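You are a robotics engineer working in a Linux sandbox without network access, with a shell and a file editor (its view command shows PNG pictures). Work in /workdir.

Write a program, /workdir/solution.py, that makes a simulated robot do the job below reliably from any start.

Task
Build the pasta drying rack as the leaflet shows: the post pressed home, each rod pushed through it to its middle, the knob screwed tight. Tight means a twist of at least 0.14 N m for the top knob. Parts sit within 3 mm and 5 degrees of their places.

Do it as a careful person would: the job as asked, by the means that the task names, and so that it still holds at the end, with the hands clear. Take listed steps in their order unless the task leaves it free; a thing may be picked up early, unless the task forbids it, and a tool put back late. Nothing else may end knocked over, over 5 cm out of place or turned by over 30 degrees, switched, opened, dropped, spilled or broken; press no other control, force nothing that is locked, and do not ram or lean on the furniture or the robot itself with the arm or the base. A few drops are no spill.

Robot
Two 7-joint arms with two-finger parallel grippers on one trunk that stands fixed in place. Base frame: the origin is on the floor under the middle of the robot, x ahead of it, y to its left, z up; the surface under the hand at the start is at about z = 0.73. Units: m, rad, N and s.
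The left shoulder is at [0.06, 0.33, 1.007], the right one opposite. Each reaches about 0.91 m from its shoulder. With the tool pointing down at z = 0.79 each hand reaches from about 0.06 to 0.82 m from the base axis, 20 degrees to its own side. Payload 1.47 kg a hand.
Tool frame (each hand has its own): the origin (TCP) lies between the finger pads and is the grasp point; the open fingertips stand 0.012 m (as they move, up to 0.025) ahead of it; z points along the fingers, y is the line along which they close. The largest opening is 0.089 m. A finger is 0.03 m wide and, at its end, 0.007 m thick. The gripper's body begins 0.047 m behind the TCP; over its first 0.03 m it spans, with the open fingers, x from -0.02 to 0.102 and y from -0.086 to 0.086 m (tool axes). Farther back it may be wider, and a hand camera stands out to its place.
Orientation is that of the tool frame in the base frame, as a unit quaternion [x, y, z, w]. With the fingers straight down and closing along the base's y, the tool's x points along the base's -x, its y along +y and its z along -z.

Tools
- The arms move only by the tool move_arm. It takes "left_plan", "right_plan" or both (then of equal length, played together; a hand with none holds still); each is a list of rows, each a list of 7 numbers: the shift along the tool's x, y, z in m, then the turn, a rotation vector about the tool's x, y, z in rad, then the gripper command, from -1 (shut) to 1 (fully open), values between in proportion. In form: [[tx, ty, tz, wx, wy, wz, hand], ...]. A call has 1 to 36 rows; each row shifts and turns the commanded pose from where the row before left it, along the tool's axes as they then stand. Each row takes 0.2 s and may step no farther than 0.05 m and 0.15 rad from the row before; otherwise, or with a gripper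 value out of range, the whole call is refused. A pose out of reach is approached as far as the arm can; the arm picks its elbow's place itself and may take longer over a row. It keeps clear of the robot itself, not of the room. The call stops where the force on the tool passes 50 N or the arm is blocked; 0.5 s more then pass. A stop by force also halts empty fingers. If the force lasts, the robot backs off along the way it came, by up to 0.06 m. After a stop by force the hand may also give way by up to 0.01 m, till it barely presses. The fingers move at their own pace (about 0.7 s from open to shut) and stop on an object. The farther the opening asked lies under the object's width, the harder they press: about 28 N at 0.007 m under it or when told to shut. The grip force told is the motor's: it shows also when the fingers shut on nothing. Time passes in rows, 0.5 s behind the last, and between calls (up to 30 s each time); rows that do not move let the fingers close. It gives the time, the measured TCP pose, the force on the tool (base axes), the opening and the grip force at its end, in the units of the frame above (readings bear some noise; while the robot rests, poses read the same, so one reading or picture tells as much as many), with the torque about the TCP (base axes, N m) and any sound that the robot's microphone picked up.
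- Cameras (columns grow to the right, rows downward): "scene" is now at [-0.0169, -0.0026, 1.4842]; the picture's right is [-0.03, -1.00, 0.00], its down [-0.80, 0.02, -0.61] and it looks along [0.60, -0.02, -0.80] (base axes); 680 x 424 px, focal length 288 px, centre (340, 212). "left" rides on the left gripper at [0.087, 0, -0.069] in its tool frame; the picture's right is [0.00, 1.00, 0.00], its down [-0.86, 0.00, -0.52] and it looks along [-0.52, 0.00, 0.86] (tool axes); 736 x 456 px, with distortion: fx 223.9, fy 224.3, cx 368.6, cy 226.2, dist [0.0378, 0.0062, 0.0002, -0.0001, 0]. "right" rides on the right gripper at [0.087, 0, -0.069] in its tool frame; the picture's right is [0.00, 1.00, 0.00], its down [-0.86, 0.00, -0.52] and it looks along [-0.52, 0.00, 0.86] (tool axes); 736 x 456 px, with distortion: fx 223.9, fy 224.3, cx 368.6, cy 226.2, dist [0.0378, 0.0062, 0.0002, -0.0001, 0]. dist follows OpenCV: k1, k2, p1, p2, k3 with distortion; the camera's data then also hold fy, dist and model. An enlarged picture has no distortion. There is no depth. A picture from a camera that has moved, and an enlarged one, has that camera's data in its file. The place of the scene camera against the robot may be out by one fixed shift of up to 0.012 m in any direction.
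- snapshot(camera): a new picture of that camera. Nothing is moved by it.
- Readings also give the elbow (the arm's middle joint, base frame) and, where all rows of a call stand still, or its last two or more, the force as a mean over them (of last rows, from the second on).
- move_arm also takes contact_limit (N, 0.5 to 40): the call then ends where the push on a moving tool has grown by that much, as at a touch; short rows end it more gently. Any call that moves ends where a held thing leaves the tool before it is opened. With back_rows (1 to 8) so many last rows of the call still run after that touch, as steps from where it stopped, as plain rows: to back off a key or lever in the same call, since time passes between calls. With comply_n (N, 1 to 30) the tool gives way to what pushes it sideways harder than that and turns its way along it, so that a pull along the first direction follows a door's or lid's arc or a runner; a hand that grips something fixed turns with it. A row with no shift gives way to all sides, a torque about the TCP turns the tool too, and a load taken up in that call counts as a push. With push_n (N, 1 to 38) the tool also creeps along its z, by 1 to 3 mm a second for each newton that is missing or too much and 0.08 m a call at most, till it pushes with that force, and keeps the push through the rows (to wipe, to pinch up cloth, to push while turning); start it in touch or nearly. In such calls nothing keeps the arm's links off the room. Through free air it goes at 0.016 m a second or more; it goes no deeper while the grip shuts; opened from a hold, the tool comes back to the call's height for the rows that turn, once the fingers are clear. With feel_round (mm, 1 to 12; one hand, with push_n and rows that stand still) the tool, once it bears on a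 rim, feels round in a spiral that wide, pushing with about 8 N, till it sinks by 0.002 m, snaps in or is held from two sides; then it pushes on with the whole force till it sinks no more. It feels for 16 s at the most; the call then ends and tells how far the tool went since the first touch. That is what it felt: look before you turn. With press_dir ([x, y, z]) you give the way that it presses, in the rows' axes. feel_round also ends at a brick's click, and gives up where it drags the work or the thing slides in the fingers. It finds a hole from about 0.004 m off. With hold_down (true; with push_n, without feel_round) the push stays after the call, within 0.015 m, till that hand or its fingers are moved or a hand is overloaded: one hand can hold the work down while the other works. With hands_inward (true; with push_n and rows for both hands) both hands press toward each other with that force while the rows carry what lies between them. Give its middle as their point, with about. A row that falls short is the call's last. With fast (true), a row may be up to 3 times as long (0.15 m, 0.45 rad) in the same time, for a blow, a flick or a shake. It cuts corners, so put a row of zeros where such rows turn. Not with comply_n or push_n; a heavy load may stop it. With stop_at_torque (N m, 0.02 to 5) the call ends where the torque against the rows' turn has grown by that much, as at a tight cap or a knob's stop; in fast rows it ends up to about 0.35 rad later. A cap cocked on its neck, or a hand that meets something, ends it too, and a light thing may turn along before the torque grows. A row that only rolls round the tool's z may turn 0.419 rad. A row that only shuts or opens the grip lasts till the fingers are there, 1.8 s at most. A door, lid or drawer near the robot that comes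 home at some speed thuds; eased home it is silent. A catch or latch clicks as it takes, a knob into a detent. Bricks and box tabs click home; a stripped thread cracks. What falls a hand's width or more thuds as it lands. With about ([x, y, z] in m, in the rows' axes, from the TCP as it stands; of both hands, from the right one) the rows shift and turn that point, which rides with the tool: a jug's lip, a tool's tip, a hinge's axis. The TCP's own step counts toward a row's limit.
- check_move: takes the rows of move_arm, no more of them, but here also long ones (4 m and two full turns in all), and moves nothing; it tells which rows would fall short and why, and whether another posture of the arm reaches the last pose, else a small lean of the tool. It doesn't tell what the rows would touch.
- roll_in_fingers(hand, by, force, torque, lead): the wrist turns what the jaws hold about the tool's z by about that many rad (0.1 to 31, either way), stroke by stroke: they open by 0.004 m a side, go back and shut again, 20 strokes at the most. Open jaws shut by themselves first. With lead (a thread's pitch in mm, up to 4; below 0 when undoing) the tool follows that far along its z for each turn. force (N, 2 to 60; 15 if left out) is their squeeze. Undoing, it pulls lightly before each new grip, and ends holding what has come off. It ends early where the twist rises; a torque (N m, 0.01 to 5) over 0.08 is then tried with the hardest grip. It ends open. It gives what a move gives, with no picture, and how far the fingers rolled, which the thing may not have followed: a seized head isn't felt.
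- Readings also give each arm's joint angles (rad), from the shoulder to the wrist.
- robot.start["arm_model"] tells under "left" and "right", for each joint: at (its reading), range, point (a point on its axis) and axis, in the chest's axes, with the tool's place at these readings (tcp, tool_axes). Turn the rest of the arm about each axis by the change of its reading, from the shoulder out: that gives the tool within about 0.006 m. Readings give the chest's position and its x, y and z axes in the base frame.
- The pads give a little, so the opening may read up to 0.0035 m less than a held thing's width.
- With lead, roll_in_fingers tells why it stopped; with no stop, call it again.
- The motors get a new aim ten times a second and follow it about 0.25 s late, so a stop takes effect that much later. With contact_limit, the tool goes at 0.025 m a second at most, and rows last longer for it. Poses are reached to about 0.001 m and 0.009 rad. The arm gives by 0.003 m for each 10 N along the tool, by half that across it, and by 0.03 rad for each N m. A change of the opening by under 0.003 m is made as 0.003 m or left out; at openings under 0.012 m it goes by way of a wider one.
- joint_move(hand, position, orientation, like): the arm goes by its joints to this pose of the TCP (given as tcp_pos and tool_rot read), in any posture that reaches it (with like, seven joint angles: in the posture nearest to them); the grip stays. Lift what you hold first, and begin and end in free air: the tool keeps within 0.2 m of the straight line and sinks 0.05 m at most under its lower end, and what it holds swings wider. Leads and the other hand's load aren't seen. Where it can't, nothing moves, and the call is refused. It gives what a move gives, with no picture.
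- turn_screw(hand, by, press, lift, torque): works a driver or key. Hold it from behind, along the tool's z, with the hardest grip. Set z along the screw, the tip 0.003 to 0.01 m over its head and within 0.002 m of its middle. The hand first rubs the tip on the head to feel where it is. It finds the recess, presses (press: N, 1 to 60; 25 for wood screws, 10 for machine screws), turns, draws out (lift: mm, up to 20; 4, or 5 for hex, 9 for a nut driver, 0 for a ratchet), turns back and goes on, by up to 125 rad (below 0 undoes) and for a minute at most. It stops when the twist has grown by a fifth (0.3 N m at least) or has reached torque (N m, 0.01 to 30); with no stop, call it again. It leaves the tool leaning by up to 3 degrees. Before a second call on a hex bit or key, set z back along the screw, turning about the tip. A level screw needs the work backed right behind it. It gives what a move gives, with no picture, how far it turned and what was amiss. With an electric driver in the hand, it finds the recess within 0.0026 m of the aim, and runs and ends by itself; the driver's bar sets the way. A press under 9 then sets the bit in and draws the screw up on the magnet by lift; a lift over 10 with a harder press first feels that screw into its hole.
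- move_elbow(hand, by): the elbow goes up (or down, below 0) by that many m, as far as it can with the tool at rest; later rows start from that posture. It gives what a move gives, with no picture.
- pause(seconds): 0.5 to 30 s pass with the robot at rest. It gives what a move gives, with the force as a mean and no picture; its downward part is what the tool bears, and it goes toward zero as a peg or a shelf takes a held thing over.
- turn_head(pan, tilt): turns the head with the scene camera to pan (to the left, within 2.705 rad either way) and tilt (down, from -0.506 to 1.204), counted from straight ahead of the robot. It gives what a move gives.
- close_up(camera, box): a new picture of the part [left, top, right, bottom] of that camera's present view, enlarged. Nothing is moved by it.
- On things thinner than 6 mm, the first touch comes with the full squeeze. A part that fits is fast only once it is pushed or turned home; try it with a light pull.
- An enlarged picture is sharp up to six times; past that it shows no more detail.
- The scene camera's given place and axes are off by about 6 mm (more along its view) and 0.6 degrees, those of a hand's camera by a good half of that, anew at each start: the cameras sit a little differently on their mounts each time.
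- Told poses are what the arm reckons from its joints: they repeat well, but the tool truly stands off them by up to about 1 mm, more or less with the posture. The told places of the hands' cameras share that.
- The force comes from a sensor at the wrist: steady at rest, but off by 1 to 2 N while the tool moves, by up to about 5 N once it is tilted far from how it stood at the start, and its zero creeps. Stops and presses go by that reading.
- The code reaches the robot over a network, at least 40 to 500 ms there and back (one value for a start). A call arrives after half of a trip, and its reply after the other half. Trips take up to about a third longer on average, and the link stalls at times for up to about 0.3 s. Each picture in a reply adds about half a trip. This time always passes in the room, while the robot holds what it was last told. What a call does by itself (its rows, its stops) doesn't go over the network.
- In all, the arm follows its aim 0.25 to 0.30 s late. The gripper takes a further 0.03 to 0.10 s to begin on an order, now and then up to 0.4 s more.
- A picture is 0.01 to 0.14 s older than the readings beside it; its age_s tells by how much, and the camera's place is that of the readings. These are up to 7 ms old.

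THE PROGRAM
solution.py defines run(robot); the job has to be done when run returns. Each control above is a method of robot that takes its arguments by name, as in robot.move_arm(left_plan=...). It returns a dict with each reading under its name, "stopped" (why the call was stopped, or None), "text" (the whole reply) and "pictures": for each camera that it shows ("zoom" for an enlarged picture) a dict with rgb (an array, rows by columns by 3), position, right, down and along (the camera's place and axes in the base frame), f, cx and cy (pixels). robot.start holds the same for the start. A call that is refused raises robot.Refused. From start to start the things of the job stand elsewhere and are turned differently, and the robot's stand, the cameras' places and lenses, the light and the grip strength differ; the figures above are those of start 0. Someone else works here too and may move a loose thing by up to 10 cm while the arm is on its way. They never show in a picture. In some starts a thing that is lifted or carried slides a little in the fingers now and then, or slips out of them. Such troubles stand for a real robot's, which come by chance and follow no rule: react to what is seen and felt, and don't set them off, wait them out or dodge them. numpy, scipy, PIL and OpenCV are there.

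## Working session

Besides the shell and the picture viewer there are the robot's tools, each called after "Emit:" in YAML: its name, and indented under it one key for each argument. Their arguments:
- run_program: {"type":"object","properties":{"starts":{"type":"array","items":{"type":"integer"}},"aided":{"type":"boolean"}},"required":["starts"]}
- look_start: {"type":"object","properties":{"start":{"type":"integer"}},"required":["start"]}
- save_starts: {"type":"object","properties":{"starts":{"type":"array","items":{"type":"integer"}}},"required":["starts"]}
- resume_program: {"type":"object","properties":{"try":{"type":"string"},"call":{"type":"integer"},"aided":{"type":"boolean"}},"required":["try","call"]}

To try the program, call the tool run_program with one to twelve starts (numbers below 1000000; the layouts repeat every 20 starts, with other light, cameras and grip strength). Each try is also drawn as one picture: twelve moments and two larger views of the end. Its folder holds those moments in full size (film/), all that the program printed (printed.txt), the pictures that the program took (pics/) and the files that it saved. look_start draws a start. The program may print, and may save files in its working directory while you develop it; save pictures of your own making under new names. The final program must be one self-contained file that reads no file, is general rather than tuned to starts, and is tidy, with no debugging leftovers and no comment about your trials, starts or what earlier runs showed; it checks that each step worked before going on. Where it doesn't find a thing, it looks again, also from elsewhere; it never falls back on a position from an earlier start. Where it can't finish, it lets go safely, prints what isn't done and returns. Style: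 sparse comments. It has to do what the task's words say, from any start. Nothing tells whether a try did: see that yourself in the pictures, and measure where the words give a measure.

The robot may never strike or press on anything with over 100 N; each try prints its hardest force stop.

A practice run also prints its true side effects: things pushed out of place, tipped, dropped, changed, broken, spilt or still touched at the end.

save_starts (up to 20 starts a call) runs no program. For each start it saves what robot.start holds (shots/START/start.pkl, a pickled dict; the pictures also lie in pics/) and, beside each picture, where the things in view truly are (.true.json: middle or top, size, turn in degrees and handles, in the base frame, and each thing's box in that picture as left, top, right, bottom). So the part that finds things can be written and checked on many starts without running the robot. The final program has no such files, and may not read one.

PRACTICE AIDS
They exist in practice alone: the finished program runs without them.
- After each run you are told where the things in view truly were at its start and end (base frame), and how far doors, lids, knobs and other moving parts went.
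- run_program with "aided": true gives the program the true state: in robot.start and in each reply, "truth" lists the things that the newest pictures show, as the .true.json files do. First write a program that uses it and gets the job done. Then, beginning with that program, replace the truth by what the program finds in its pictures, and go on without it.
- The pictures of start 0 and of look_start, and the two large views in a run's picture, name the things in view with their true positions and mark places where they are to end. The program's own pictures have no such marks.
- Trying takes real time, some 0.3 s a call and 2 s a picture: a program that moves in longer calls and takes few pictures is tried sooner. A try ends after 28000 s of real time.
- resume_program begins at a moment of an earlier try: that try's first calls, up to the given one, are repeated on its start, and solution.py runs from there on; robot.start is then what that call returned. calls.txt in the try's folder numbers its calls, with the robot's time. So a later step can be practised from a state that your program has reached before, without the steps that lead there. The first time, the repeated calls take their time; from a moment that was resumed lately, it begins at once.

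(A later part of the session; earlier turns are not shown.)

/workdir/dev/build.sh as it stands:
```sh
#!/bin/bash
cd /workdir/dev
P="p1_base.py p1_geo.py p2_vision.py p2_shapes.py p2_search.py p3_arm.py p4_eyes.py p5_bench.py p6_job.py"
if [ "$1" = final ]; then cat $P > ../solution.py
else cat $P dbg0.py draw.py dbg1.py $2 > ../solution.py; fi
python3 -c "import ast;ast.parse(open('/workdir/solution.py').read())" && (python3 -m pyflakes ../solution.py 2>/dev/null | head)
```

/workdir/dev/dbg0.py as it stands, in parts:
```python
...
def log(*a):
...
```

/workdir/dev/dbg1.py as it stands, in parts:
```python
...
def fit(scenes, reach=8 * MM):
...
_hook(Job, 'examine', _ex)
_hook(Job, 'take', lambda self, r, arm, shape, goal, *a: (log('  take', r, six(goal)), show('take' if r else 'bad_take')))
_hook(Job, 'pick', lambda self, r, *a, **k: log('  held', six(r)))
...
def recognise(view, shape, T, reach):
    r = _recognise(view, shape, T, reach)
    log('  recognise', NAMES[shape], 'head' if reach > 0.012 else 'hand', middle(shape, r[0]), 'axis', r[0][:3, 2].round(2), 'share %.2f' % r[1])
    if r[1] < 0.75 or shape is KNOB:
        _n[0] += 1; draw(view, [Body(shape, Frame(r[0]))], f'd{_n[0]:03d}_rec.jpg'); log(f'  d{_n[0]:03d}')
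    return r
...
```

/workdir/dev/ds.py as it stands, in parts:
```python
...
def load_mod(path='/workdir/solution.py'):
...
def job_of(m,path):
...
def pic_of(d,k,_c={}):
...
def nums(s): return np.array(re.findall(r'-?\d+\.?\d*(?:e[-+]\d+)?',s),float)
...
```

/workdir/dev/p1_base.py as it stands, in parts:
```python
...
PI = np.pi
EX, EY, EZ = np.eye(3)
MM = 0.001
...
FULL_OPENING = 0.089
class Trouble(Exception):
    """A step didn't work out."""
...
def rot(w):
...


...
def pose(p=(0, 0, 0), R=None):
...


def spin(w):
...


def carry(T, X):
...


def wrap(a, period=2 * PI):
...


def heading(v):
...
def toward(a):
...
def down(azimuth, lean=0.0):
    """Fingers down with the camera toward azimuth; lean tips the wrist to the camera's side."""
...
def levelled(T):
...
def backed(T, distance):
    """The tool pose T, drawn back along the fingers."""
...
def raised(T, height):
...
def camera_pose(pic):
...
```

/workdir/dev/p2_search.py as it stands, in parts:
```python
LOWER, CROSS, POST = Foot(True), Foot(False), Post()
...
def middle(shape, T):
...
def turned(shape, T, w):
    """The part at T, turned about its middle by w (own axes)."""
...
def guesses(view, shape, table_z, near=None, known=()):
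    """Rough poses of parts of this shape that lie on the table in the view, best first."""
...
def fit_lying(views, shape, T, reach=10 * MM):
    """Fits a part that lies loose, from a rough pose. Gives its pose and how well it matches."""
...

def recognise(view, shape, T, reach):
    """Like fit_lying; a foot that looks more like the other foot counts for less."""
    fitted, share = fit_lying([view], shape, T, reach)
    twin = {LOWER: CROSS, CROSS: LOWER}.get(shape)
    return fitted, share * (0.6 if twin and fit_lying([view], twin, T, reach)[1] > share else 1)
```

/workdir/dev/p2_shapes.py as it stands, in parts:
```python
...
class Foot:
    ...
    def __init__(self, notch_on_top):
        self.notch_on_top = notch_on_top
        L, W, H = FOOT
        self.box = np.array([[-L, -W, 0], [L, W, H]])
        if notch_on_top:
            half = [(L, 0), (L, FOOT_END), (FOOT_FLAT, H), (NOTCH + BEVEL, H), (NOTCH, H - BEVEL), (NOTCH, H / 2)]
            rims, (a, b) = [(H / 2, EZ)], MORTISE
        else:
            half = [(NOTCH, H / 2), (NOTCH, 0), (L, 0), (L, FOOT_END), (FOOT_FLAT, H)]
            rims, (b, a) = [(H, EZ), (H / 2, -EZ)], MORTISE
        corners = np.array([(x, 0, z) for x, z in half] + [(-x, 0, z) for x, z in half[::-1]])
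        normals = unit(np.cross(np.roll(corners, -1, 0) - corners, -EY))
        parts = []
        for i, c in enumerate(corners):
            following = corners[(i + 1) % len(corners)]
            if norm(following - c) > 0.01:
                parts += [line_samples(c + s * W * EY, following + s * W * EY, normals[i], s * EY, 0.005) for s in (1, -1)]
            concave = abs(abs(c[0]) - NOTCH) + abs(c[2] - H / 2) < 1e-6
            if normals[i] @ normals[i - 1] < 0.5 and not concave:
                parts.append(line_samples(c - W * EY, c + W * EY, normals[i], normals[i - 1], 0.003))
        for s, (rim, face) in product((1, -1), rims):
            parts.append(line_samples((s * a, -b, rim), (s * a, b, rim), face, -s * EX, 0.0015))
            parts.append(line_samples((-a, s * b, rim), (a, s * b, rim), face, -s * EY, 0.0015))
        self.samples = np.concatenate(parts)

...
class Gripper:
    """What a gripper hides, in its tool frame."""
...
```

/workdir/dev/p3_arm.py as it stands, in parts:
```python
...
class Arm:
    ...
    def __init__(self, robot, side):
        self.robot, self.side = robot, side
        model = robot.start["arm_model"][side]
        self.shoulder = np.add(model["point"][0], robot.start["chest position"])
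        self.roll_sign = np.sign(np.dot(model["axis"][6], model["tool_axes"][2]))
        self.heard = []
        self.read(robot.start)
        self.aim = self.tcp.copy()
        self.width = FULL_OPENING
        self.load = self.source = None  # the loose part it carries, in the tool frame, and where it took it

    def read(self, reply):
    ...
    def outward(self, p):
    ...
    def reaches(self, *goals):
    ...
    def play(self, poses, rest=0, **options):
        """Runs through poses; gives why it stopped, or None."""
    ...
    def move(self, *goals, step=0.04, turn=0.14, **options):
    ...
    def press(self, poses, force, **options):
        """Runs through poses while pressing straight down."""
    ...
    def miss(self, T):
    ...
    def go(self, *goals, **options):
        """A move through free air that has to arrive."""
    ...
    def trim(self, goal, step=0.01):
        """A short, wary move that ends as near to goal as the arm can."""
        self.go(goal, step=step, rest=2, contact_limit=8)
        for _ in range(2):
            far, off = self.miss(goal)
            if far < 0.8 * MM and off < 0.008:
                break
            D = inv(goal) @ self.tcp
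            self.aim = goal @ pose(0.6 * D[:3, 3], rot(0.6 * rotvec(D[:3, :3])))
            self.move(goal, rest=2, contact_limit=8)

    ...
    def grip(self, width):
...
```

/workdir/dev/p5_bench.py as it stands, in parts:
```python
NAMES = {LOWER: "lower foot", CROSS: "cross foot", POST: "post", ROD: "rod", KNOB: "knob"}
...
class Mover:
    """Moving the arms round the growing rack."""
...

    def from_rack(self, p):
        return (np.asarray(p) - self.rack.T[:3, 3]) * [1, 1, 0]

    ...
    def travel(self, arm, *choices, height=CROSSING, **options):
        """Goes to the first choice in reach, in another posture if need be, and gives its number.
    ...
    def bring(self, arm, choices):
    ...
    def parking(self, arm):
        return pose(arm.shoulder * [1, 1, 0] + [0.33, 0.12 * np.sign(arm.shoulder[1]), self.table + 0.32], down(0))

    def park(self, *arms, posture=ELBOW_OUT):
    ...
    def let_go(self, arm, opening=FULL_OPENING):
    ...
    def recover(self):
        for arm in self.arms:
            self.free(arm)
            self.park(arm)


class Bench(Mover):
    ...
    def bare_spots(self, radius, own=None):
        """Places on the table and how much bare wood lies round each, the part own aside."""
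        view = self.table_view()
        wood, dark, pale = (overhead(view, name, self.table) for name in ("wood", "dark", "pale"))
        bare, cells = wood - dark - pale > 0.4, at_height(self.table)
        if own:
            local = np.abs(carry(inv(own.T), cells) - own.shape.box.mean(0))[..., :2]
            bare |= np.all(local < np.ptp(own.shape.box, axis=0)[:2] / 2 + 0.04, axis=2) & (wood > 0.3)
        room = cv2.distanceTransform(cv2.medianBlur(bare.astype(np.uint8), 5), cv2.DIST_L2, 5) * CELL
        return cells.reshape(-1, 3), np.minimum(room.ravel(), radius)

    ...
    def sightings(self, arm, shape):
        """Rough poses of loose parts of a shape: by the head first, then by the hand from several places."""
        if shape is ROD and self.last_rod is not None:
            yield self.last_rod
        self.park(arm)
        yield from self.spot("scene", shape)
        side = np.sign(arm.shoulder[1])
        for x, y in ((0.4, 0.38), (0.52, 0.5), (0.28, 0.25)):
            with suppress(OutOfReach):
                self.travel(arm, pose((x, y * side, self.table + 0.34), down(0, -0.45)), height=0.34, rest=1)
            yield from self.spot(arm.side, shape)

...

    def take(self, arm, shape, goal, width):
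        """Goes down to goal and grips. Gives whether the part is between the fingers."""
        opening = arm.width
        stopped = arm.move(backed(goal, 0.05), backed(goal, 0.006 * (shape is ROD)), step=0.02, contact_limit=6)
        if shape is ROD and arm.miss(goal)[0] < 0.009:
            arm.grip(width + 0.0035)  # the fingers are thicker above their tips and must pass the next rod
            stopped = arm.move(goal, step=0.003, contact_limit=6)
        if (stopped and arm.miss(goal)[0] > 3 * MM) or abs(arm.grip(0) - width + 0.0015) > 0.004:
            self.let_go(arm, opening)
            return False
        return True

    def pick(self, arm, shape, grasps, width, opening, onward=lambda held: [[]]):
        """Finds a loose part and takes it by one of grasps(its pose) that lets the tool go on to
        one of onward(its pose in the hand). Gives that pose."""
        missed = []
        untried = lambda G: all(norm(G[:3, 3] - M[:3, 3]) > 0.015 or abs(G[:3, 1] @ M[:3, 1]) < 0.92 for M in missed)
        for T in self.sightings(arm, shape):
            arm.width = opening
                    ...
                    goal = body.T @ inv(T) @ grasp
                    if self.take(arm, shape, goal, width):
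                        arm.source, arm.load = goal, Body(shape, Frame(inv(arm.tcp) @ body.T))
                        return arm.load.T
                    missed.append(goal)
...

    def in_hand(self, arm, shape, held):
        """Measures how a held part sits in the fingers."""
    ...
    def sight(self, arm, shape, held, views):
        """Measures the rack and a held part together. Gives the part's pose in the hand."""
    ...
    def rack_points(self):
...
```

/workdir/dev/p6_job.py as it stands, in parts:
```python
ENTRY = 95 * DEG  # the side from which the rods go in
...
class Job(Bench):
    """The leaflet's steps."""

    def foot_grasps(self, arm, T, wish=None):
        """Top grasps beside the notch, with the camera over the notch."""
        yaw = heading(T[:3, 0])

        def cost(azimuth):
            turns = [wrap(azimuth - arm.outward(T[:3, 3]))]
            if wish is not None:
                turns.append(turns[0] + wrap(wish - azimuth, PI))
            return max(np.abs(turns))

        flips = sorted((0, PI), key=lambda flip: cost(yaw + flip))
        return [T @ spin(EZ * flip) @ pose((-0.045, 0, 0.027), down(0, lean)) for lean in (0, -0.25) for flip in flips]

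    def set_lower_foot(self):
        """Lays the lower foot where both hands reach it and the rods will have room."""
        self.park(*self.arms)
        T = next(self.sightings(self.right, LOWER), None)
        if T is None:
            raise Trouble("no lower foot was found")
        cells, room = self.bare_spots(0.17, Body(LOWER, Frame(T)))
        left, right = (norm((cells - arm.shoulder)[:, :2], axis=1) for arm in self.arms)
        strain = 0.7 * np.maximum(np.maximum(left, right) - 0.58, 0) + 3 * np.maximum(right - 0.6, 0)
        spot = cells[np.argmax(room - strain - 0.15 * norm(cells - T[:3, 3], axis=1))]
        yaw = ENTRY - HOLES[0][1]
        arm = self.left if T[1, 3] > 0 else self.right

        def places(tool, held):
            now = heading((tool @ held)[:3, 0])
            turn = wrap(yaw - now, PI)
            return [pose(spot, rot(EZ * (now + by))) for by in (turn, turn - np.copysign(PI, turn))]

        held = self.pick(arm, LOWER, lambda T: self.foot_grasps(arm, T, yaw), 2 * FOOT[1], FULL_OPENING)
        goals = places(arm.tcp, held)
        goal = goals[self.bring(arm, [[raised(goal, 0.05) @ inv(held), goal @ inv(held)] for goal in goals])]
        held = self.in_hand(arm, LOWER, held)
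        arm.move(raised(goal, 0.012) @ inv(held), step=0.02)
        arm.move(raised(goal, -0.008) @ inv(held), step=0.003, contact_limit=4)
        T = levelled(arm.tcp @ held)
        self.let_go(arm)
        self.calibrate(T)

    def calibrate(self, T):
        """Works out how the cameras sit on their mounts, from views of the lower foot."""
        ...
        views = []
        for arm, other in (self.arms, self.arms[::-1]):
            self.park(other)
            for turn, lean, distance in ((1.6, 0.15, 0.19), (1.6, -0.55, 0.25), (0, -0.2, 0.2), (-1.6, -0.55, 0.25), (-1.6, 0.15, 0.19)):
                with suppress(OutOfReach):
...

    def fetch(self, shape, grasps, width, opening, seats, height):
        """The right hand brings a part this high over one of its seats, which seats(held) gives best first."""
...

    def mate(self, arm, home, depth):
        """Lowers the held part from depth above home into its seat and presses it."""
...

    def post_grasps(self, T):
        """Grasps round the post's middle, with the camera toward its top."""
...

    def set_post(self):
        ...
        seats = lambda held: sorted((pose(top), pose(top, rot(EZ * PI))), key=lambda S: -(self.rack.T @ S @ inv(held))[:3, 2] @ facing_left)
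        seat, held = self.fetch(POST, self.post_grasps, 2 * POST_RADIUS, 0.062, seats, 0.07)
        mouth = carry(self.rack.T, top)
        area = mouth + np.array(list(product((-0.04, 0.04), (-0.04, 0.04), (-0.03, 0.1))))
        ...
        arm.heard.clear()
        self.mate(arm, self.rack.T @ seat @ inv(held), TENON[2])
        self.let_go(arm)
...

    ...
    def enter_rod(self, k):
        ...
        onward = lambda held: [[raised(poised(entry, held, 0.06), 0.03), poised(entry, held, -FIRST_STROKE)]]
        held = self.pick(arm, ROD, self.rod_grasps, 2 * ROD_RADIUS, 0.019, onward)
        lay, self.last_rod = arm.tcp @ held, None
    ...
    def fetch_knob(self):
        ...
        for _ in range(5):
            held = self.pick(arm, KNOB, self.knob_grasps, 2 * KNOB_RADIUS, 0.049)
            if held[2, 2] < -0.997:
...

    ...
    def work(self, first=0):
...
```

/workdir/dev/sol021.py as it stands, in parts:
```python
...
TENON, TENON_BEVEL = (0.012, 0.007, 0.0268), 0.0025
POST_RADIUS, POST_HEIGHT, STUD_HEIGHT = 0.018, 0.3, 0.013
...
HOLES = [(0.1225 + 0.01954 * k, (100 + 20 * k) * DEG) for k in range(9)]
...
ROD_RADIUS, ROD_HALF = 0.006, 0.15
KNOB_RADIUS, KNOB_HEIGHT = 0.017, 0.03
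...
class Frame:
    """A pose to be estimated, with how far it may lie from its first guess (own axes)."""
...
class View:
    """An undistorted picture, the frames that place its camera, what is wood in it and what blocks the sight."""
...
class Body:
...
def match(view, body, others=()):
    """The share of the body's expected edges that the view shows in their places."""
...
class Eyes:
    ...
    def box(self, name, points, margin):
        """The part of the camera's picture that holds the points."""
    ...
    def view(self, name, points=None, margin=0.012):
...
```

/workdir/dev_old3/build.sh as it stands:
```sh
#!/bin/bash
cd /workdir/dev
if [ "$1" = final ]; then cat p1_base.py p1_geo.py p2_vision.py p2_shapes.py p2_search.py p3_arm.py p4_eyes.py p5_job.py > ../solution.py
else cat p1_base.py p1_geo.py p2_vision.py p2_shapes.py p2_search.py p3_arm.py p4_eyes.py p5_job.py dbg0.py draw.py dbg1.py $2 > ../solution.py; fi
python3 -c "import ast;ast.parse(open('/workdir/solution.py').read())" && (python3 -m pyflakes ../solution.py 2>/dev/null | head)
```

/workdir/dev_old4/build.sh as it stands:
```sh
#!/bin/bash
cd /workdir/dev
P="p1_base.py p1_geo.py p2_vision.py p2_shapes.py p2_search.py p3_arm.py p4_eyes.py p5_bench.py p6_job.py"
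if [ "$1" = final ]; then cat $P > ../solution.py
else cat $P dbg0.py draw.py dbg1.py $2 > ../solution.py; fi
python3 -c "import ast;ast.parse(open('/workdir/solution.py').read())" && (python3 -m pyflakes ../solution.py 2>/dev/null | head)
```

```bash
cd /workdir; cat > dev/ed.py <<'E'
def sub(path, a, b):
    path='/workdir/dev/'+path
    s=open(path).read()
    assert s.count(a)==1, (path,a,s.count(a))
    open(path,'w').write(s.replace(a,b))
def cut(path, start, end, new):
    path='/workdir/dev/'+path
    s=open(path).read()
    assert s.count(start)==1,(start,s.count(start))
    i=s.index(start); j=s.index(end,i+1)
    open(path,'w').write(s[:i]+new+s[j:])
E
python3 - <<'E'
import sys; sys.path.insert(0,'dev')
from ed import *
sub('p2_shapes.py','face, -s * EX, 0.0015','face, face, 0.0015')
sub('p2_shapes.py','face, -s * EY, 0.0015','face, face, 0.0015')
cut('p2_search.py','def recognise(','share else 1)','''def recognise(view, shape, T, reach):
    """Like fit_lying; a lower foot that looks more like the cross foot counts for less."""
    fitted, share = fit_lying([view], shape, T, reach)
    return fitted, share * (0.6 if shape is LOWER and fit_lying([view], CROSS, T, reach)[1] > ''')
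# width from the grasp
cut('p5_bench.py','    def take(self, arm, shape, goal, width):','        stopped = arm.move(backed(goal, 0.05)','''    def take(self, arm, shape, T, goal):
        """Goes forward to goal and grips the part at T. Gives whether it is between the fingers."""
        opening, width = arm.width, np.ptp(shape.box, axis=0)[np.argmax(np.abs(goal[:3, 1] @ T[:3, :3]))]
''')
sub('p5_bench.py','''            self.let_go(arm, opening)
            return False
        return True
''','''            self.let_go(arm, opening)
            return False
        arm.source, arm.load = goal, Body(shape, Frame(inv(arm.tcp) @ T))
        return True
''')
sub('p5_bench.py','def pick(self, arm, shape, grasps, width, opening,','def pick(self, arm, shape, grasps, opening,')
sub('p5_bench.py','''                    if self.take(arm, shape, goal, width):
                        arm.source, arm.load = goal, Body(shape, Frame(inv(arm.tcp) @ body.T))
''','''                    if self.take(arm, shape, body.T, goal):
''')
sub('p5_bench.py','''            local = np.abs(carry(inv(own.T), cells) - own.shape.box.mean(0))[..., :2]
            bare |= np.all(local < np.ptp(own.shape.box, axis=0)[:2] / 2 + 0.04, axis=2) & (wood > 0.3)
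''','''            local = np.abs(carry(inv(own.T), cells) - own.shape.box.mean(0))
            bare |= np.all(local < np.ptp(own.shape.box, axis=0) / 2 + 0.04, axis=2) & (wood > 0.3)
''')
sub('p6_job.py','self.rod_grasps, 2 * ROD_RADIUS, 0.019','self.rod_grasps, 0.019')
sub('p6_job.py','self.knob_grasps, 2 * KNOB_RADIUS, 0.049','self.knob_grasps, 0.049')
cut('p6_job.py','    def foot_grasps(','    def calibrate(','''    def foot_grasps(self, arm, T, wish=None):
        """Top grasps beside the notch, with the camera over the notch.
        A foot that has fallen over is taken past the notch, which leaves that grasp to the other hand."""
        def cost(end):
            azimuth = heading(end[:3, 0])
            turn = wrap(azimuth - arm.outward(T[:3, 3]))
            return max(abs(turn), 0 if wish is None else abs(turn + wrap(wish - azimuth, PI)))

        grasps = []
        for lean, end in product((0, -0.25), sorted((T, T @ spin(EZ * PI)), key=cost)):
            quarters = round(np.arctan2(end[2, 1], end[2, 2]) / (PI / 2))
            if quarters != -arm.sign:
                grasp = pose((0.045 if quarters else -0.045, 0, 0.02 if quarters % 2 else 0.012), down(0, lean))
                grasps.append(end @ pose(LOWER.box.mean(0), rot(EX * -quarters * PI / 2)) @ grasp)
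        return grasps

    def hand_over(self, giver):
        """Passes a foot that lay on its side or back to the other hand, which takes it by its top. Gives that hand."""
        taker, shape, held = self.other(giver), giver.load.shape, giver.load.T
        held = held if held[0, 0] > 0 else held @ spin(EZ * PI)
        grasp = pose((-0.045, 0, 0.027), down(0))
        top = toward(taker.sign * (PI - np.arccos(np.clip(-held[2, 2], -1, 1)) / 2))
        meetings = [pose((x, 0, self.table + 0.3), np.column_stack([EZ, np.cross(top, EZ), top])) for x in (0.42, 0.5)]
        self.park(taker)
        self.bring(giver, [[T @ inv(held)] for T in meetings])
        taker.width, T = FULL_OPENING, giver.tcp @ held
        self.travel(taker, backed(T @ grasp, 0.08), height=0.25, rest=1)
        T = taker.tcp @ self.in_hand(taker, shape, inv(taker.tcp) @ T)
        if not self.take(taker, shape, T, T @ grasp):
            raise Trouble(f"the {NAMES[shape]} could not be passed over")
        taker.source = pose([*giver.source[:2, 3], self.table + grasp[2, 3]], down(heading(giver.source[:3, 0])))
        self.let_go(giver)
        giver.move(backed(giver.aim, 0.06))
        self.park(giver)
        return taker

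    def find_foot(self, shape):
        self.park(*self.arms)
        T = next(self.sightings(self.right, shape), None)
        if T is None:
            raise Trouble(f"no {NAMES[shape]} was found")
        return T

    def pick_foot(self, shape, near, wish=None):
        """Gets a foot into a hand, right side up. Gives that hand and the foot's pose in it."""
        arm = self.left if near[1, 3] > 0.03 else self.right
        if self.pick(arm, shape, lambda T: self.foot_grasps(arm, T, wish), FULL_OPENING)[2, 2] > -0.7:
            arm = self.hand_over(arm)
        return arm, arm.load.T

    def set_lower_foot(self):
        """Lays the lower foot where both hands reach it and the rods will have room."""
        T = self.find_foot(LOWER)
        cells, room = self.bare_spots(0.17, Body(LOWER, Frame(T)))
        left, right = (norm((cells - arm.shoulder)[:, :2], axis=1) for arm in self.arms)
        strain = 0.7 * np.maximum(np.maximum(left, right) - 0.58, 0) + 3 * np.maximum(right - 0.6, 0)
        spot = cells[np.argmax(room - strain - 0.15 * norm(cells - T[:3, 3], axis=1))]
        yaw = ENTRY - HOLES[0][1]
        arm, held = self.pick_foot(LOWER, T, yaw)
        goals = self.facing_out(arm, held, [pose(spot, rot(EZ * (yaw + flip))) for flip in (0, PI)])
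        goal = goals[self.bring(arm, [[raised(goal, z) @ inv(held) for z in (0.05, 0)] for goal in goals])]
        held = self.in_hand(arm, LOWER, held)
        arm.move(raised(goal, 0.012) @ inv(held), step=0.02)
        arm.move(raised(goal, -0.008) @ inv(held), step=0.003, contact_limit=4)
        T = levelled(arm.tcp @ held)
        self.let_go(arm)
        self.calibrate(T)

    def facing_out(self, arm, held, goals):
        """The goals for a held foot, first those that have the hand's camera away from the robot."""
        return sorted(goals, key=lambda T: -(T @ inv(held))[:3, 0] @ toward(arm.outward(T[:3, 3])))

''')
cut('p6_job.py','    def fetch(self','    def post_grasps(','''    def mate(self, arm, home, depth, play):
        """Lowers the held part from depth above home into its seat and presses it, to within play."""
        arm.trim(raised(home, depth + 0.003), 0.003)
        arm.move(raised(home, -0.002), step=0.002, contact_limit=5)
        if arm.tcp[2, 3] - home[2, 3] > depth - 0.003:
            arm.press([arm.aim] * 3, 15, feel_round=3)
        arm.press([arm.aim] * 10, 25)
        if arm.tcp[2, 3] - home[2, 3] > play:
            raise Trouble("the part did not go into its seat")

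    def set_cross_foot(self):
        arm, held = self.pick_foot(CROSS, self.find_foot(CROSS))
        goals = self.facing_out(arm, held, [self.rack.T @ spin(EZ * turn) for turn in (PI / 2, -PI / 2)])
        seat = inv(self.rack.T) @ goals[self.bring(arm, [[raised(goal, z) @ inv(held) for z in (0.05, 0)] for goal in goals])]
        held = self.in_hand(arm, CROSS, held)
        for height in (0.036, 0.019):
            arm.trim(raised(self.rack.T @ seat, height) @ inv(held))
            held = self.sight(arm, CROSS, held, [self.eyes.view(name, self.rack_points()) for name in (arm.side, "scene")])
        self.mate(arm, self.rack.T @ seat @ inv(held), 0.015, 0.002)
        self.let_go(arm)
        self.built.append(Body(CROSS, self.rack, Frame(seat, [0.0004, 0.0004, 0], [0, 0, 0.015])))

''')
sub('p6_job.py','''        seat, held = self.fetch(POST, self.post_grasps, 2 * POST_RADIUS, 0.062, seats, 0.07)
''','''        onward = lambda held: [[raised(self.rack.T @ seat, z) @ inv(held) for z in (0.07, 0)] for seat in seats(held)]
        self.park(self.left)
        held = self.pick(arm, POST, self.post_grasps, 0.062, onward)
        seat = seats(held)[self.bring(arm, onward(held))]
        held = self.in_hand(arm, POST, held)
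''')
sub('p6_job.py','inv(held), TENON[2])','inv(held), TENON[2], TENON[2] / 2)')
sub('p3_arm.py','''        self.roll_sign =''','''        self.sign = np.sign(self.shoulder[1])
        self.roll_sign =''')
sub('p5_bench.py','0.12 * np.sign(arm.shoulder[1])','0.12 * arm.sign')
sub('p5_bench.py','''        side = np.sign(arm.shoulder[1])
''','')
sub('p5_bench.py','y * side,','y * arm.sign,')
sub('p5_bench.py','''    def from_rack(self, p):''','''    def other(self, arm):
        return self.right if arm is self.left else self.left

    def from_rack(self, p):''')
sub('p6_job.py','''        for arm, other in (self.arms, self.arms[::-1]):
            self.park(other)
''','''        for arm in self.arms:
            self.park(self.other(arm))
''')
sub('p3_arm.py','''        self.go(goal, step=step, rest=2, contact_limit=8)
        for _ in range(2):
            far, off = self.miss(goal)
            if far < 0.8 * MM and off < 0.008:
''','''        zero = self.force
        self.go(goal, step=step, rest=2, contact_limit=8)
        for _ in range(2):
            far, off = self.miss(goal)
            if (far < 0.8 * MM and off < 0.008) or norm(self.force - zero) > 4:
''')
sub('dbg1.py',"lambda self, r, arm, shape, goal, *a: (log('  take'","lambda self, r, arm, shape, T, goal: (log('  take'")
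sub('dbg1.py',"'head' if reach > 0.012 else 'hand'","'far' if reach > 0.012 else 'hand'")
E
dev/build.sh dev; python3 dev/t8.py runs/023_start21 runs/023_start39 | cut -c1-120; grep -n "def recognise" -A6 dev/p2_search.py
```

```text
23_start21 8 scene old 0.94 | lower up[0. 0. 1.] z0.746 0.94 | cross up[0. 0. 1.] z0.745 0.72 0.7s
23_start21 9 scene old 0.42 | lower up[0.1 0.1 1. ] z0.749 0.71 | cross up[0.  0.1 1. ] z0.752 0.96 0.6s
23_start21 12 scene old 0.94 | lower up[0. 0. 1.] z0.746 0.94 | cross up[0. 0. 1.] z0.746 0.74 0.7s
23_start21 13 scene old 0.41 | lower up[0.1 0.1 1. ] z0.749 0.69 | cross up[0.  0.1 1. ] z0.750 0.96 0.6s
23_start21 17 left old 0.93 | lower up[ 0. -0.  1.] z0.743 0.93 | cross up[-0. -0. -1.] z0.736 0.69 0.5s
23_start21 68 scene old 0.96 | cross up[0.  0.1 1. ] z0.751 0.93 | lower up[0.1 0.1 1. ] z0.751 0.71 0.6s
23_start21 73 right old 0.97 | cross up[0.  0.1 1. ] z0.751 0.97 | lower up[ 0.  -0.1 -1. ] z0.747 0.81 0.6s
23_start21 90 scene old 0.28 | cross up[ 0. -0. -1.] z0.744 0.92 | lower up[-0. -0. -1.] z0.746 0.86 0.8s
23_start21 94 right old 0.30 | cross up[ 0. -0. -1.] z0.743 0.94 | lower up[ 0. -0. -1.] z0.743 0.91 0.4s
23_start21 99 right old 0.70 | cross up[-0.  0. -1.] z0.746 0.87 | lower up[ 0.  0. -1.] z0.745 0.80 1.2s
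23_start21 103 right old 0.63 | cross up[-0. -0. -1.] z0.745 0.97 | lower up[ 0. -0. -1.] z0.745 0.86 0.6s
23_start21 110 right old 0.64 | cross up[ 0. -0. -1.] z0.745 0.87 | lower up[-0.  0. -1.] z0.745 0.86 1.1s
23_start39 8 scene old 0.47 | lower up[ 0.   0.1 -1. ] z0.743 0.84 | cross up[ 0.  -0.1  1. ] z0.751 0.92 0.6s
23_start39 9 scene old 0.82 | lower up[ 0. -0.  1.] z0.741 0.91 | cross up[-0. -0.  1.] z0.750 0.80 1.3s
23_start39 12 scene old 0.47 | lower up[ 0.   0.1 -1. ] z0.743 0.84 | cross up[ 0.  -0.1  1. ] z0.750 0.92 0.5s
23_start39 13 scene old 0.84 | lower up[-0.  0.  1.] z0.752 0.86 | cross up[ 0.1 -0.   1. ] z0.745 0.80 1.1s
23_start39 18 right old 0.96 | lower up[ 0. -0.  1.] z0.743 0.96 | cross up[-0. -0.  1.] z0.743 0.80 0.5s
23_start39 74 scene old 0.92 | cross up[ 0. -0.  1.] z0.749 0.92 | lower up[ 0.  0. -1.] z0.741 0.85 0.5s
23_start39 78 right old 0.97 | cross up[ 0.  -0.1  1. ] z0.751 0.97 | lower up[ 0.1  0.1 -1. ] z0.742 0.80 0.6s
23_start39 96 scene old 0.36 | cross up[ 0. -0. -1.] z0.743 0.92 | lower up[-0. -0. -1.] z0.744 0.90 0.4s
23_start39 100 right old 0.72 | cross up[ 0. -0. -1.] z0.745 0.87 | lower up[-0. -0. -1.] z0.745 0.87 1.1s
23_start39 107 right old 0.68 | cross up[ 0.  0. -1.] z0.745 0.89 | lower up[ 0.  0. -1.] z0.745 0.86 0.7s
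23_start39 114 right old 0.42 | cross up[ 0.  0. -1.] z0.745 0.92 | lower up[-0. -0. -1.] z0.745 0.90 0.4s
23_start39 115 right old 0.10 | cross up[-0.  1. -0.] z0.747 0.25 | lower up[ 0.  -1.  -0.2] z0.743 0.30 1.0s
172:def recognise(view, shape, T, reach):
173-    """Like fit_lying; a lower foot that looks more like the cross foot counts for less."""
174-    fitted, share = fit_lying([view], shape, T, reach)
175-    return fitted, share * (0.6 if shape is LOWER and fit_lying([view], CROSS, T, reach)[1] > share else 1)
176-
177-
```

```bash
cd /workdir; cat > dev/t9.py <<'E'
import sys,time; sys.path.insert(0,'/workdir/dev')
from ds import *
m=load_mod(); m.log=lambda *a:None
from numpy import pi as PI
def quarters(views,shape,T,reach):
    def attempt(start, span, turn):
        pivot = m.pose(shape.box.mean(0))
        body = m.Body(shape, m.Frame(start @ pivot, 0.012, turn), m.Frame(m.inv(pivot)))
        for view in views: view.frames[0].T = view.frames[0].prior.copy()
        m.fit([(view, [body]) for view in views], span)
        return body.T, min(m.match(view, body) for view in views)
    out=[]
    for roll in (0, PI, PI / 2, -PI / 2):
        flat = attempt(m.turned(shape, T, m.EX * roll), reach, [0.1,0.08,0.08]); r=[flat[1]]
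        for tilt, span in ((0.17 * m.EX, 0.004), (-0.17 * m.EX, 0.004), (0.17 * m.EY, reach), (-0.17 * m.EY, reach)):
            r.append(attempt(m.turned(shape, flat[0], tilt), span, [0.1,0.08,0.08])[1])
        out.append(max(r))
    return np.round(out,2)
for d in sys.argv[1:]:
    pics=[];step=0;n=0;call=0
    for l in open(d+'/log.txt'):
        x=re.match(r'#(\d+) pic(\d+) (\w+)',l)
        if x: pics.append((x.group(3),int(x.group(2)))); call=int(x.group(1))
        if l.startswith('== step'): step=int(l.split()[2]); job=job_of(m,d+'/ck%02d.pkl'%step)
        if step>1: break
        x=re.match(r'  recognise (\w+) foot (hand) \[(.*?)\] axis .* share (.*)',l)
        if x:
            n+=1
            if n>5: break
            shape=m.LOWER if x.group(1)=='lower' else m.CROSS
            name,k=pics[-1]; pic=pic_of(d,k); e=job.eyes
            stance=m.Frame(m.camera_pose(pic)@m.inv(e.nominal[name]),0.5*m.MM,0.001)
            hands=[m.Body(m.Gripper(0.089),m.Frame(stance.T.copy()))] if name!='scene' else []
            v=m.View(pic,[stance,e.mount[name]],e.table[name],hands)
            g=m.guesses(v,shape,job.table,nums(x.group(3)),job.parts)
            if not g: print(d[-10:],call,'no guess'); continue
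            T=min(g,key=lambda T:m.norm(m.middle(shape,T)-nums(x.group(3))))
            print(d[-10:],call,x.group(1),name,'old',x.group(4),quarters([v],shape,T,0.01))
E
python3 dev/t9.py runs/023_start*
cat > dev/x5.py <<'E'
# practice harness: feet only; the program's own hand lets each foot fall, rolled, to exercise the righting
def _run(robot):
    job = Job(robot)
    rs = np.random.RandomState(int(abs(robot.start['left_tcp_pos'][0] * 1e4 + robot.start['pictures']['scene']['rgb'].sum())) % 100000)
    todo = [LOWER, CROSS]
    _bring = Mover.bring
    def bring(self, arm, choices):
        if arm.load.shape in todo:
            todo.remove(arm.load.shape)
            h, roll = rs.uniform(0.07, 0.1), rs.choice([0.5, 1.0, 1.4]) * rs.choice([1, -1])
            arm.move(raised(arm.aim, h))
            if not arm.reaches(arm.aim @ spin(EX * roll)): roll = -roll
            arm.move(arm.aim @ spin(EX * roll))
            log('  TEST DROP', NAMES[arm.load.shape], h, roll)
            arm.grip(FULL_OPENING); arm.move(raised(backed(arm.aim, 0.08), 0.02)); arm.move(raised(arm.aim, 0.08)); arm.grip(0)
            raise Trouble(f'test drop {NAMES[arm.load.shape]} {h:.2f} {roll}')
        return _bring(self, arm, choices)
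    Mover.bring = bring
    steps = list(job.steps())[:2]
    Job.steps = lambda self: steps
    job.work()
E
dev/build.sh dev x5.py
```

```text
23_start21 17 lower left old 0.93 [0.93 0.83 0.26 0.45]
23_start21 73 cross right old 0.97 [0.97 0.56 0.43 0.26]
23_start21 103 cross right old 0.63 [0.65 0.97 0.58 0.55]
23_start21 110 cross right old 0.64 [0.7  0.87 0.58 0.68]
23_start21 117 cross right old 0.66 [0.66 0.92 0.55 0.53]
23_start25 17 lower right old 0.96 [0.96 0.78 0.58 0.46]
23_start25 77 cross right old 0.92 [0.94 0.68 0.41 0.53]
23_start28 17 lower right old 0.97 [0.97 0.84 0.28 0.29]
23_start28 42 lower right old 0.96 [0.96 0.83 0.55 0.42]
23_start28 102 cross right old 0.97 [0.97 0.53 0.32 0.46]
23_start35 17 lower right old 0.97 [0.97 0.77 0.54 0.49]
23_start35 77 cross right old 0.96 [0.96 0.64 0.39 0.38]
23_start36 18 lower right old 0.97 [0.97 0.73 0.23 0.41]
23_start36 77 cross right old 0.96 [0.96 0.47 0.28 0.4 ]
23_start36 97 cross right old 0.97 [0.97 0.47 0.39 0.41]
23_start39 18 lower right old 0.96 [0.96 0.78 0.48 0.47]
23_start39 78 cross right old 0.97 [0.97 0.62 0.69 0.58]
23_start39 100 cross right old 0.72 [0.72 0.87 0.71 0.64]
23_start39 107 cross right old 0.68 [0.7  0.89 0.63 0.62]
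23_start39 114 cross right old 0.42 [0.68 0.93 0.62 0.66]
```

Emit:
run_program:
  starts: [21,39,26,27,30,32]
  aided: true

```text
start 21: the program ran to its end; ended at 474 s after 307 calls; force stops 0; side effects: none; picture: runs/024_start21/film.png
truly, at the start (base frame, m): lower rack foot middle [0.477, 0.029, 0.745], turned -97.0 degrees; notched cross foot middle [0.507, -0.374, 0.751], turned -54.0 degrees; drying rod middle [0.44, 0.464, 0.754], turned 0.0 degrees; drying rod middle [0.44, 0.434, 0.754], turned 0.0 degrees; drying rod middle [0.44, 0.404, 0.754], turned 0.0 degrees; drying rod middle [0.44, 0.374, 0.754], turned 0.0 degrees; drying rod middle [0.44, 0.344, 0.754], turned 0.0 degrees; drying rod middle [0.44, 0.314, 0.754], turned 0.0 degrees; drying rod middle [0.44, 0.286, 0.754], turned 0.0 degrees; drying rod middle [0.44, 0.254, 0.754], turned 0.0 degrees; drying rod middle [0.44, 0.224, 0.754], turned 0.0 degrees; drilled post middle [0.458, -0.207, 0.762], turned -90.0 degrees; top knob middle [0.289, -0.147, 0.753], turned -89.0 degrees; rod board middle [0.44, 0.345, 0.741], turned -90.0 degrees; pasta rack leaflet middle [0.77, 0.035, 0.863], turned -90.0 degrees; post board middle [0.455, -0.245, 0.744], turned -90.0 degrees
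truly, at the end (base frame, m): lower rack foot middle [0.503, 0.012, 0.745], turned 175.0 degrees; notched cross foot middle [0.474, -0.33, 0.761], turned -163.0 degrees; drying rod middle [0.44, 0.464, 0.754], turned 0.0 degrees; drying rod middle [0.44, 0.434, 0.754], turned 0.0 degrees; drying rod middle [0.44, 0.404, 0.754], turned 0.0 degrees; drying rod middle [0.44, 0.374, 0.754], turned 0.0 degrees; drying rod middle [0.44, 0.344, 0.754], turned 0.0 degrees; drying rod middle [0.44, 0.314, 0.754], turned 0.0 degrees; drying rod middle [0.44, 0.286, 0.754], turned 0.0 degrees; drying rod middle [0.44, 0.254, 0.754], turned 0.0 degrees; drying rod middle [0.44, 0.224, 0.754], turned 0.0 degrees; drilled post middle [0.458, -0.207, 0.762], turned -90.0 degrees; top knob middle [0.289, -0.147, 0.753], turned -89.0 degrees; rod board middle [0.44, 0.345, 0.741], turned -90.0 degrees; post board middle [0.455, -0.245, 0.744], turned -90.0 degrees
lay the lower foot: test drop lower foot 0.10 -1.4
lay the lower foot: the left hand fell short by 0.036 m (stopped in row 28 (left hand): the held thing left the tool; the commanded pose is now the measured one)
lay the lower foot: the right hand fell short by 0.250 m (stopped in row 7 (right hand): the held thing left the tool; the commanded pose is now the measured one)
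fit the cross foot: test drop cross foot 0.07 0.5
fit the cross foot: the right hand fell short by 0.397 m (stopped in row 5 (right hand): the held thing left the tool; the commanded pose is now the measured one)
fit the cross foot: the left hand found no way
fit the cross foot: the left hand found no way
fit the cross foot: the left hand found no way
not done: fit the cross foot

start 39: the program ran to its end; ended at 240 s after 171 calls; force stops 0; side effects: none; picture: runs/024_start39/film.png
truly, at the start (base frame, m): lower rack foot middle [0.616, -0.032, 0.745], turned 97.0 degrees; notched cross foot middle [0.643, -0.417, 0.751], turned -130.0 degrees; drying rod middle [0.59, 0.414, 0.754], turned 0.0 degrees; drying rod middle [0.59, 0.384, 0.754], turned 0.0 degrees; drying rod middle [0.59, 0.354, 0.754], turned 0.0 degrees; drying rod middle [0.59, 0.324, 0.754], turned 0.0 degrees; drying rod middle [0.59, 0.294, 0.754], turned 0.0 degrees; drying rod middle [0.59, 0.264, 0.754], turned 0.0 degrees; drying rod middle [0.59, 0.236, 0.754], turned 0.0 degrees; drying rod middle [0.59, 0.204, 0.754], turned 0.0 degrees; drying rod middle [0.59, 0.174, 0.754], turned 0.0 degrees; drilled post middle [0.608, -0.257, 0.762], turned -90.0 degrees; top knob middle [0.426, -0.394, 0.75], turned -135.0 degrees; rod board middle [0.59, 0.295, 0.741], turned -90.0 degrees
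truly, at the end (base frame, m): lower rack foot middle [0.546, 0.003, 0.745], turned 175.0 degrees; notched cross foot middle [0.546, 0.003, 0.745], turned 175.0 degrees; drying rod middle [0.59, 0.414, 0.754], turned 0.0 degrees; drying rod middle [0.59, 0.384, 0.754], turned 0.0 degrees; drying rod middle [0.59, 0.354, 0.754], turned 0.0 degrees; drying rod middle [0.59, 0.324, 0.754], turned 0.0 degrees; drying rod middle [0.59, 0.294, 0.754], turned 0.0 degrees; drying rod middle [0.59, 0.264, 0.754], turned 0.0 degrees; drying rod middle [0.59, 0.236, 0.754], turned 0.0 degrees; drying rod middle [0.59, 0.204, 0.754], turned 0.0 degrees; drying rod middle [0.59, 0.174, 0.754], turned 0.0 degrees; drilled post middle [0.608, -0.257, 0.762], turned -90.0 degrees; top knob middle [0.426, -0.395, 0.75], turned -135.0 degrees; rod board middle [0.59, 0.295, 0.741], turned -90.0 degrees; post board middle [0.605, -0.295, 0.744], turned -90.0 degrees; pasta rack leaflet middle [0.959, -0.002, 0.863], turned -88.0 degrees
lay the lower foot: test drop lower foot 0.09 1.4
fit the cross foot: test drop cross foot 0.09 1.4
the rack is built

start 26: the program ran to its end; ended at 270 s after 173 calls; force stops 0; side effects: none; picture: runs/024_start26/film.png
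truly, at the start (base frame, m): lower rack foot middle [0.569, 0.055, 0.745], turned -95.0 degrees; notched cross foot middle [0.468, -0.363, 0.75], turned -90.0 degrees; drying rod middle [0.54, 0.464, 0.754], turned 0.0 degrees; drying rod middle [0.54, 0.434, 0.754], turned 0.0 degrees; drying rod middle [0.54, 0.404, 0.754], turned 0.0 degrees; drying rod middle [0.54, 0.374, 0.754], turned 0.0 degrees; drying rod middle [0.54, 0.344, 0.754], turned 0.0 degrees; drying rod middle [0.54, 0.314, 0.754], turned 0.0 degrees; drying rod middle [0.54, 0.286, 0.754], turned 0.0 degrees; drying rod middle [0.54, 0.254, 0.754], turned 0.0 degrees; drying rod middle [0.54, 0.224, 0.754], turned 0.0 degrees; drilled post middle [0.558, -0.207, 0.762], turned -90.0 degrees; top knob middle [0.581, -0.265, 0.753], turned -2.0 degrees; post board middle [0.555, -0.245, 0.744], turned -90.0 degrees; pasta rack leaflet middle [0.87, 0.035, 0.863], turned -90.0 degrees
truly, at the end (base frame, m): lower rack foot middle [0.51, 0.036, 0.745], turned 175.0 degrees; notched cross foot middle [0.51, 0.037, 0.745], turned 175.0 degrees; drying rod middle [0.54, 0.464, 0.754], turned 0.0 degrees; drying rod middle [0.54, 0.434, 0.754], turned 0.0 degrees; drying rod middle [0.54, 0.404, 0.754], turned 0.0 degrees; drying rod middle [0.54, 0.374, 0.754], turned 0.0 degrees; drying rod middle [0.54, 0.344, 0.754], turned 0.0 degrees; drying rod middle [0.54, 0.314, 0.754], turned 0.0 degrees; drying rod middle [0.54, 0.286, 0.754], turned 0.0 degrees; drying rod middle [0.54, 0.254, 0.754], turned 0.0 degrees; drying rod middle [0.54, 0.224, 0.754], turned 0.0 degrees; drilled post middle [0.558, -0.207, 0.762], turned -90.0 degrees; top knob middle [0.581, -0.265, 0.753], turned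 -2.0 degrees; rod board middle [0.54, 0.345, 0.741], turned -90.0 degrees; post board middle [0.555, -0.245, 0.744], turned -90.0 degrees; pasta rack leaflet middle [0.87, 0.035, 0.863], turned -90.0 degrees
lay the lower foot: test drop lower foot 0.10 -0.5
fit the cross foot: test drop cross foot 0.09 1.4
the rack is built

start 27: the program ran to its end; ended at 196 s after 155 calls; force stops 0; side effects: none; picture: runs/024_start27/film.png
truly, at the start (base frame, m): lower rack foot middle [0.52, -0.096, 0.745], turned -89.0 degrees; notched cross foot middle [0.516, -0.421, 0.753], turned -90.0 degrees; drying rod middle [0.49, 0.364, 0.754], turned 0.0 degrees; drying rod middle [0.49, 0.334, 0.754], turned 0.0 degrees; drying rod middle [0.49, 0.304, 0.754], turned 0.0 degrees; drying rod middle [0.49, 0.274, 0.754], turned 0.0 degrees; drying rod middle [0.49, 0.244, 0.754], turned 0.0 degrees; drying rod middle [0.49, 0.214, 0.754], turned 0.0 degrees; drying rod middle [0.49, 0.186, 0.754], turned 0.0 degrees; drying rod middle [0.49, 0.154, 0.754], turned 0.0 degrees; drying rod middle [0.49, 0.124, 0.754], turned 0.0 degrees; drilled post middle [0.479, -0.328, 0.762], turned -90.0 degrees; top knob middle [0.349, -0.452, 0.753], turned -105.0 degrees; rod board middle [0.49, 0.245, 0.741], turned -90.0 degrees; post board middle [0.476, -0.366, 0.744], turned -90.0 degrees
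truly, at the end (base frame, m): lower rack foot middle [0.484, -0.068, 0.745], turned -5.0 degrees; notched cross foot middle [0.484, -0.068, 0.745], turned -5.0 degrees; drying rod middle [0.49, 0.364, 0.754], turned 0.0 degrees; drying rod middle [0.49, 0.334, 0.754], turned 0.0 degrees; drying rod middle [0.49, 0.304, 0.754], turned 0.0 degrees; drying rod middle [0.49, 0.274, 0.754], turned 0.0 degrees; drying rod middle [0.49, 0.244, 0.754], turned 0.0 degrees; drying rod middle [0.49, 0.214, 0.754], turned 0.0 degrees; drying rod middle [0.49, 0.186, 0.754], turned 0.0 degrees; drying rod middle [0.49, 0.154, 0.754], turned 0.0 degrees; drying rod middle [0.49, 0.124, 0.754], turned 0.0 degrees; drilled post middle [0.479, -0.328, 0.762], turned -90.0 degrees; top knob middle [0.349, -0.452, 0.753], turned -105.0 degrees; post board middle [0.476, -0.366, 0.744], turned -90.0 degrees; rod board middle [0.49, 0.245, 0.741], turned -90.0 degrees; pasta rack leaflet middle [0.854, -0.044, 0.863], turned -91.0 degrees
lay the lower foot: test drop lower foot 0.09 0.5
fit the cross foot: test drop cross foot 0.08 -1.0
the rack is built

start 30: the program ran to its end; ended at 293 s after 193 calls; force stops 0; side effects: none; picture: runs/024_start30/film.png
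truly, at the start (base frame, m): lower rack foot middle [0.622, -0.063, 0.745], turned -86.0 degrees; notched cross foot middle [0.645, -0.4, 0.753], turned -90.0 degrees; drying rod middle [0.59, 0.364, 0.754], turned 0.0 degrees; drying rod middle [0.59, 0.334, 0.754], turned 0.0 degrees; drying rod middle [0.59, 0.304, 0.754], turned 0.0 degrees; drying rod middle [0.59, 0.274, 0.754], turned 0.0 degrees; drying rod middle [0.59, 0.244, 0.754], turned 0.0 degrees; drying rod middle [0.59, 0.214, 0.754], turned 0.0 degrees; drying rod middle [0.59, 0.186, 0.754], turned 0.0 degrees; drying rod middle [0.59, 0.154, 0.754], turned 0.0 degrees; drying rod middle [0.59, 0.124, 0.754], turned 0.0 degrees; drilled post middle [0.608, -0.307, 0.762], turned -90.0 degrees; top knob middle [0.66, -0.479, 0.745], turned -152.0 degrees; rod board middle [0.59, 0.245, 0.741], turned -90.0 degrees; post board middle [0.605, -0.345, 0.744], turned -90.0 degrees
truly, at the end (base frame, m): lower rack foot middle [0.55, -0.048, 0.745], turned -5.0 degrees; notched cross foot middle [0.55, -0.048, 0.745], turned 175.0 degrees; drying rod middle [0.59, 0.364, 0.754], turned 0.0 degrees; drying rod middle [0.59, 0.334, 0.754], turned 0.0 degrees; drying rod middle [0.59, 0.304, 0.754], turned 0.0 degrees; drying rod middle [0.59, 0.274, 0.754], turned 0.0 degrees; drying rod middle [0.59, 0.244, 0.754], turned 0.0 degrees; drying rod middle [0.59, 0.214, 0.754], turned 0.0 degrees; drying rod middle [0.59, 0.186, 0.754], turned 0.0 degrees; drying rod middle [0.59, 0.154, 0.754], turned 0.0 degrees; drying rod middle [0.59, 0.124, 0.754], turned 0.0 degrees; drilled post middle [0.608, -0.305, 0.762], turned -89.0 degrees; top knob middle [0.66, -0.479, 0.745], turned -152.0 degrees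; post board middle [0.605, -0.345, 0.744], turned -90.0 degrees; rod board middle [0.59, 0.245, 0.741], turned -90.0 degrees; pasta rack leaflet middle [0.92, -0.065, 0.863], turned -90.0 degrees
lay the lower foot: test drop lower foot 0.09 1.4
fit the cross foot: test drop cross foot 0.09 0.5
the rack is built

start 32: the program ran to its end; ended at 252 s after 174 calls; force stops 0; side effects: none; picture: runs/024_start32/film.png
truly, at the start (base frame, m): lower rack foot middle [0.64, -0.055, 0.745], turned -92.0 degrees; notched cross foot middle [0.679, -0.447, 0.753], turned 70.0 degrees; drying rod middle [0.59, 0.364, 0.754], turned 0.0 degrees; drying rod middle [0.59, 0.334, 0.754], turned 0.0 degrees; drying rod middle [0.59, 0.304, 0.754], turned 0.0 degrees; drying rod middle [0.59, 0.274, 0.754], turned 0.0 degrees; drying rod middle [0.59, 0.244, 0.754], turned 0.0 degrees; drying rod middle [0.59, 0.214, 0.754], turned 0.0 degrees; drying rod middle [0.59, 0.186, 0.754], turned 0.0 degrees; drying rod middle [0.59, 0.154, 0.754], turned 0.0 degrees; drying rod middle [0.59, 0.124, 0.754], turned 0.0 degrees; drilled post middle [0.597, -0.318, 0.762], turned -89.0 degrees; top knob middle [0.475, -0.377, 0.753], turned -41.0 degrees; rod board middle [0.59, 0.245, 0.741], turned -90.0 degrees
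truly, at the end (base frame, m): lower rack foot middle [0.55, -0.068, 0.745], turned 175.0 degrees; notched cross foot middle [0.55, -0.068, 0.745], turned -5.0 degrees; drying rod middle [0.59, 0.364, 0.754], turned 0.0 degrees; drying rod middle [0.59, 0.334, 0.754], turned 0.0 degrees; drying rod middle [0.59, 0.304, 0.754], turned 0.0 degrees; drying rod middle [0.59, 0.274, 0.754], turned 0.0 degrees; drying rod middle [0.59, 0.244, 0.754], turned 0.0 degrees; drying rod middle [0.59, 0.214, 0.754], turned 0.0 degrees; drying rod middle [0.59, 0.186, 0.754], turned 0.0 degrees; drying rod middle [0.59, 0.154, 0.754], turned 0.0 degrees; drying rod middle [0.59, 0.124, 0.754], turned 0.0 degrees; drilled post middle [0.597, -0.315, 0.762], turned -89.0 degrees; top knob middle [0.475, -0.377, 0.753], turned -41.0 degrees; rod board middle [0.59, 0.245, 0.741], turned -90.0 degrees; post board middle [0.595, -0.356, 0.744], turned -89.0 degrees; pasta rack leaflet middle [0.962, -0.01, 0.863], turned -91.0 degrees
lay the lower foot: test drop lower foot 0.07 1.0
fit the cross foot: test drop cross foot 0.09 -1.4
the rack is built
```

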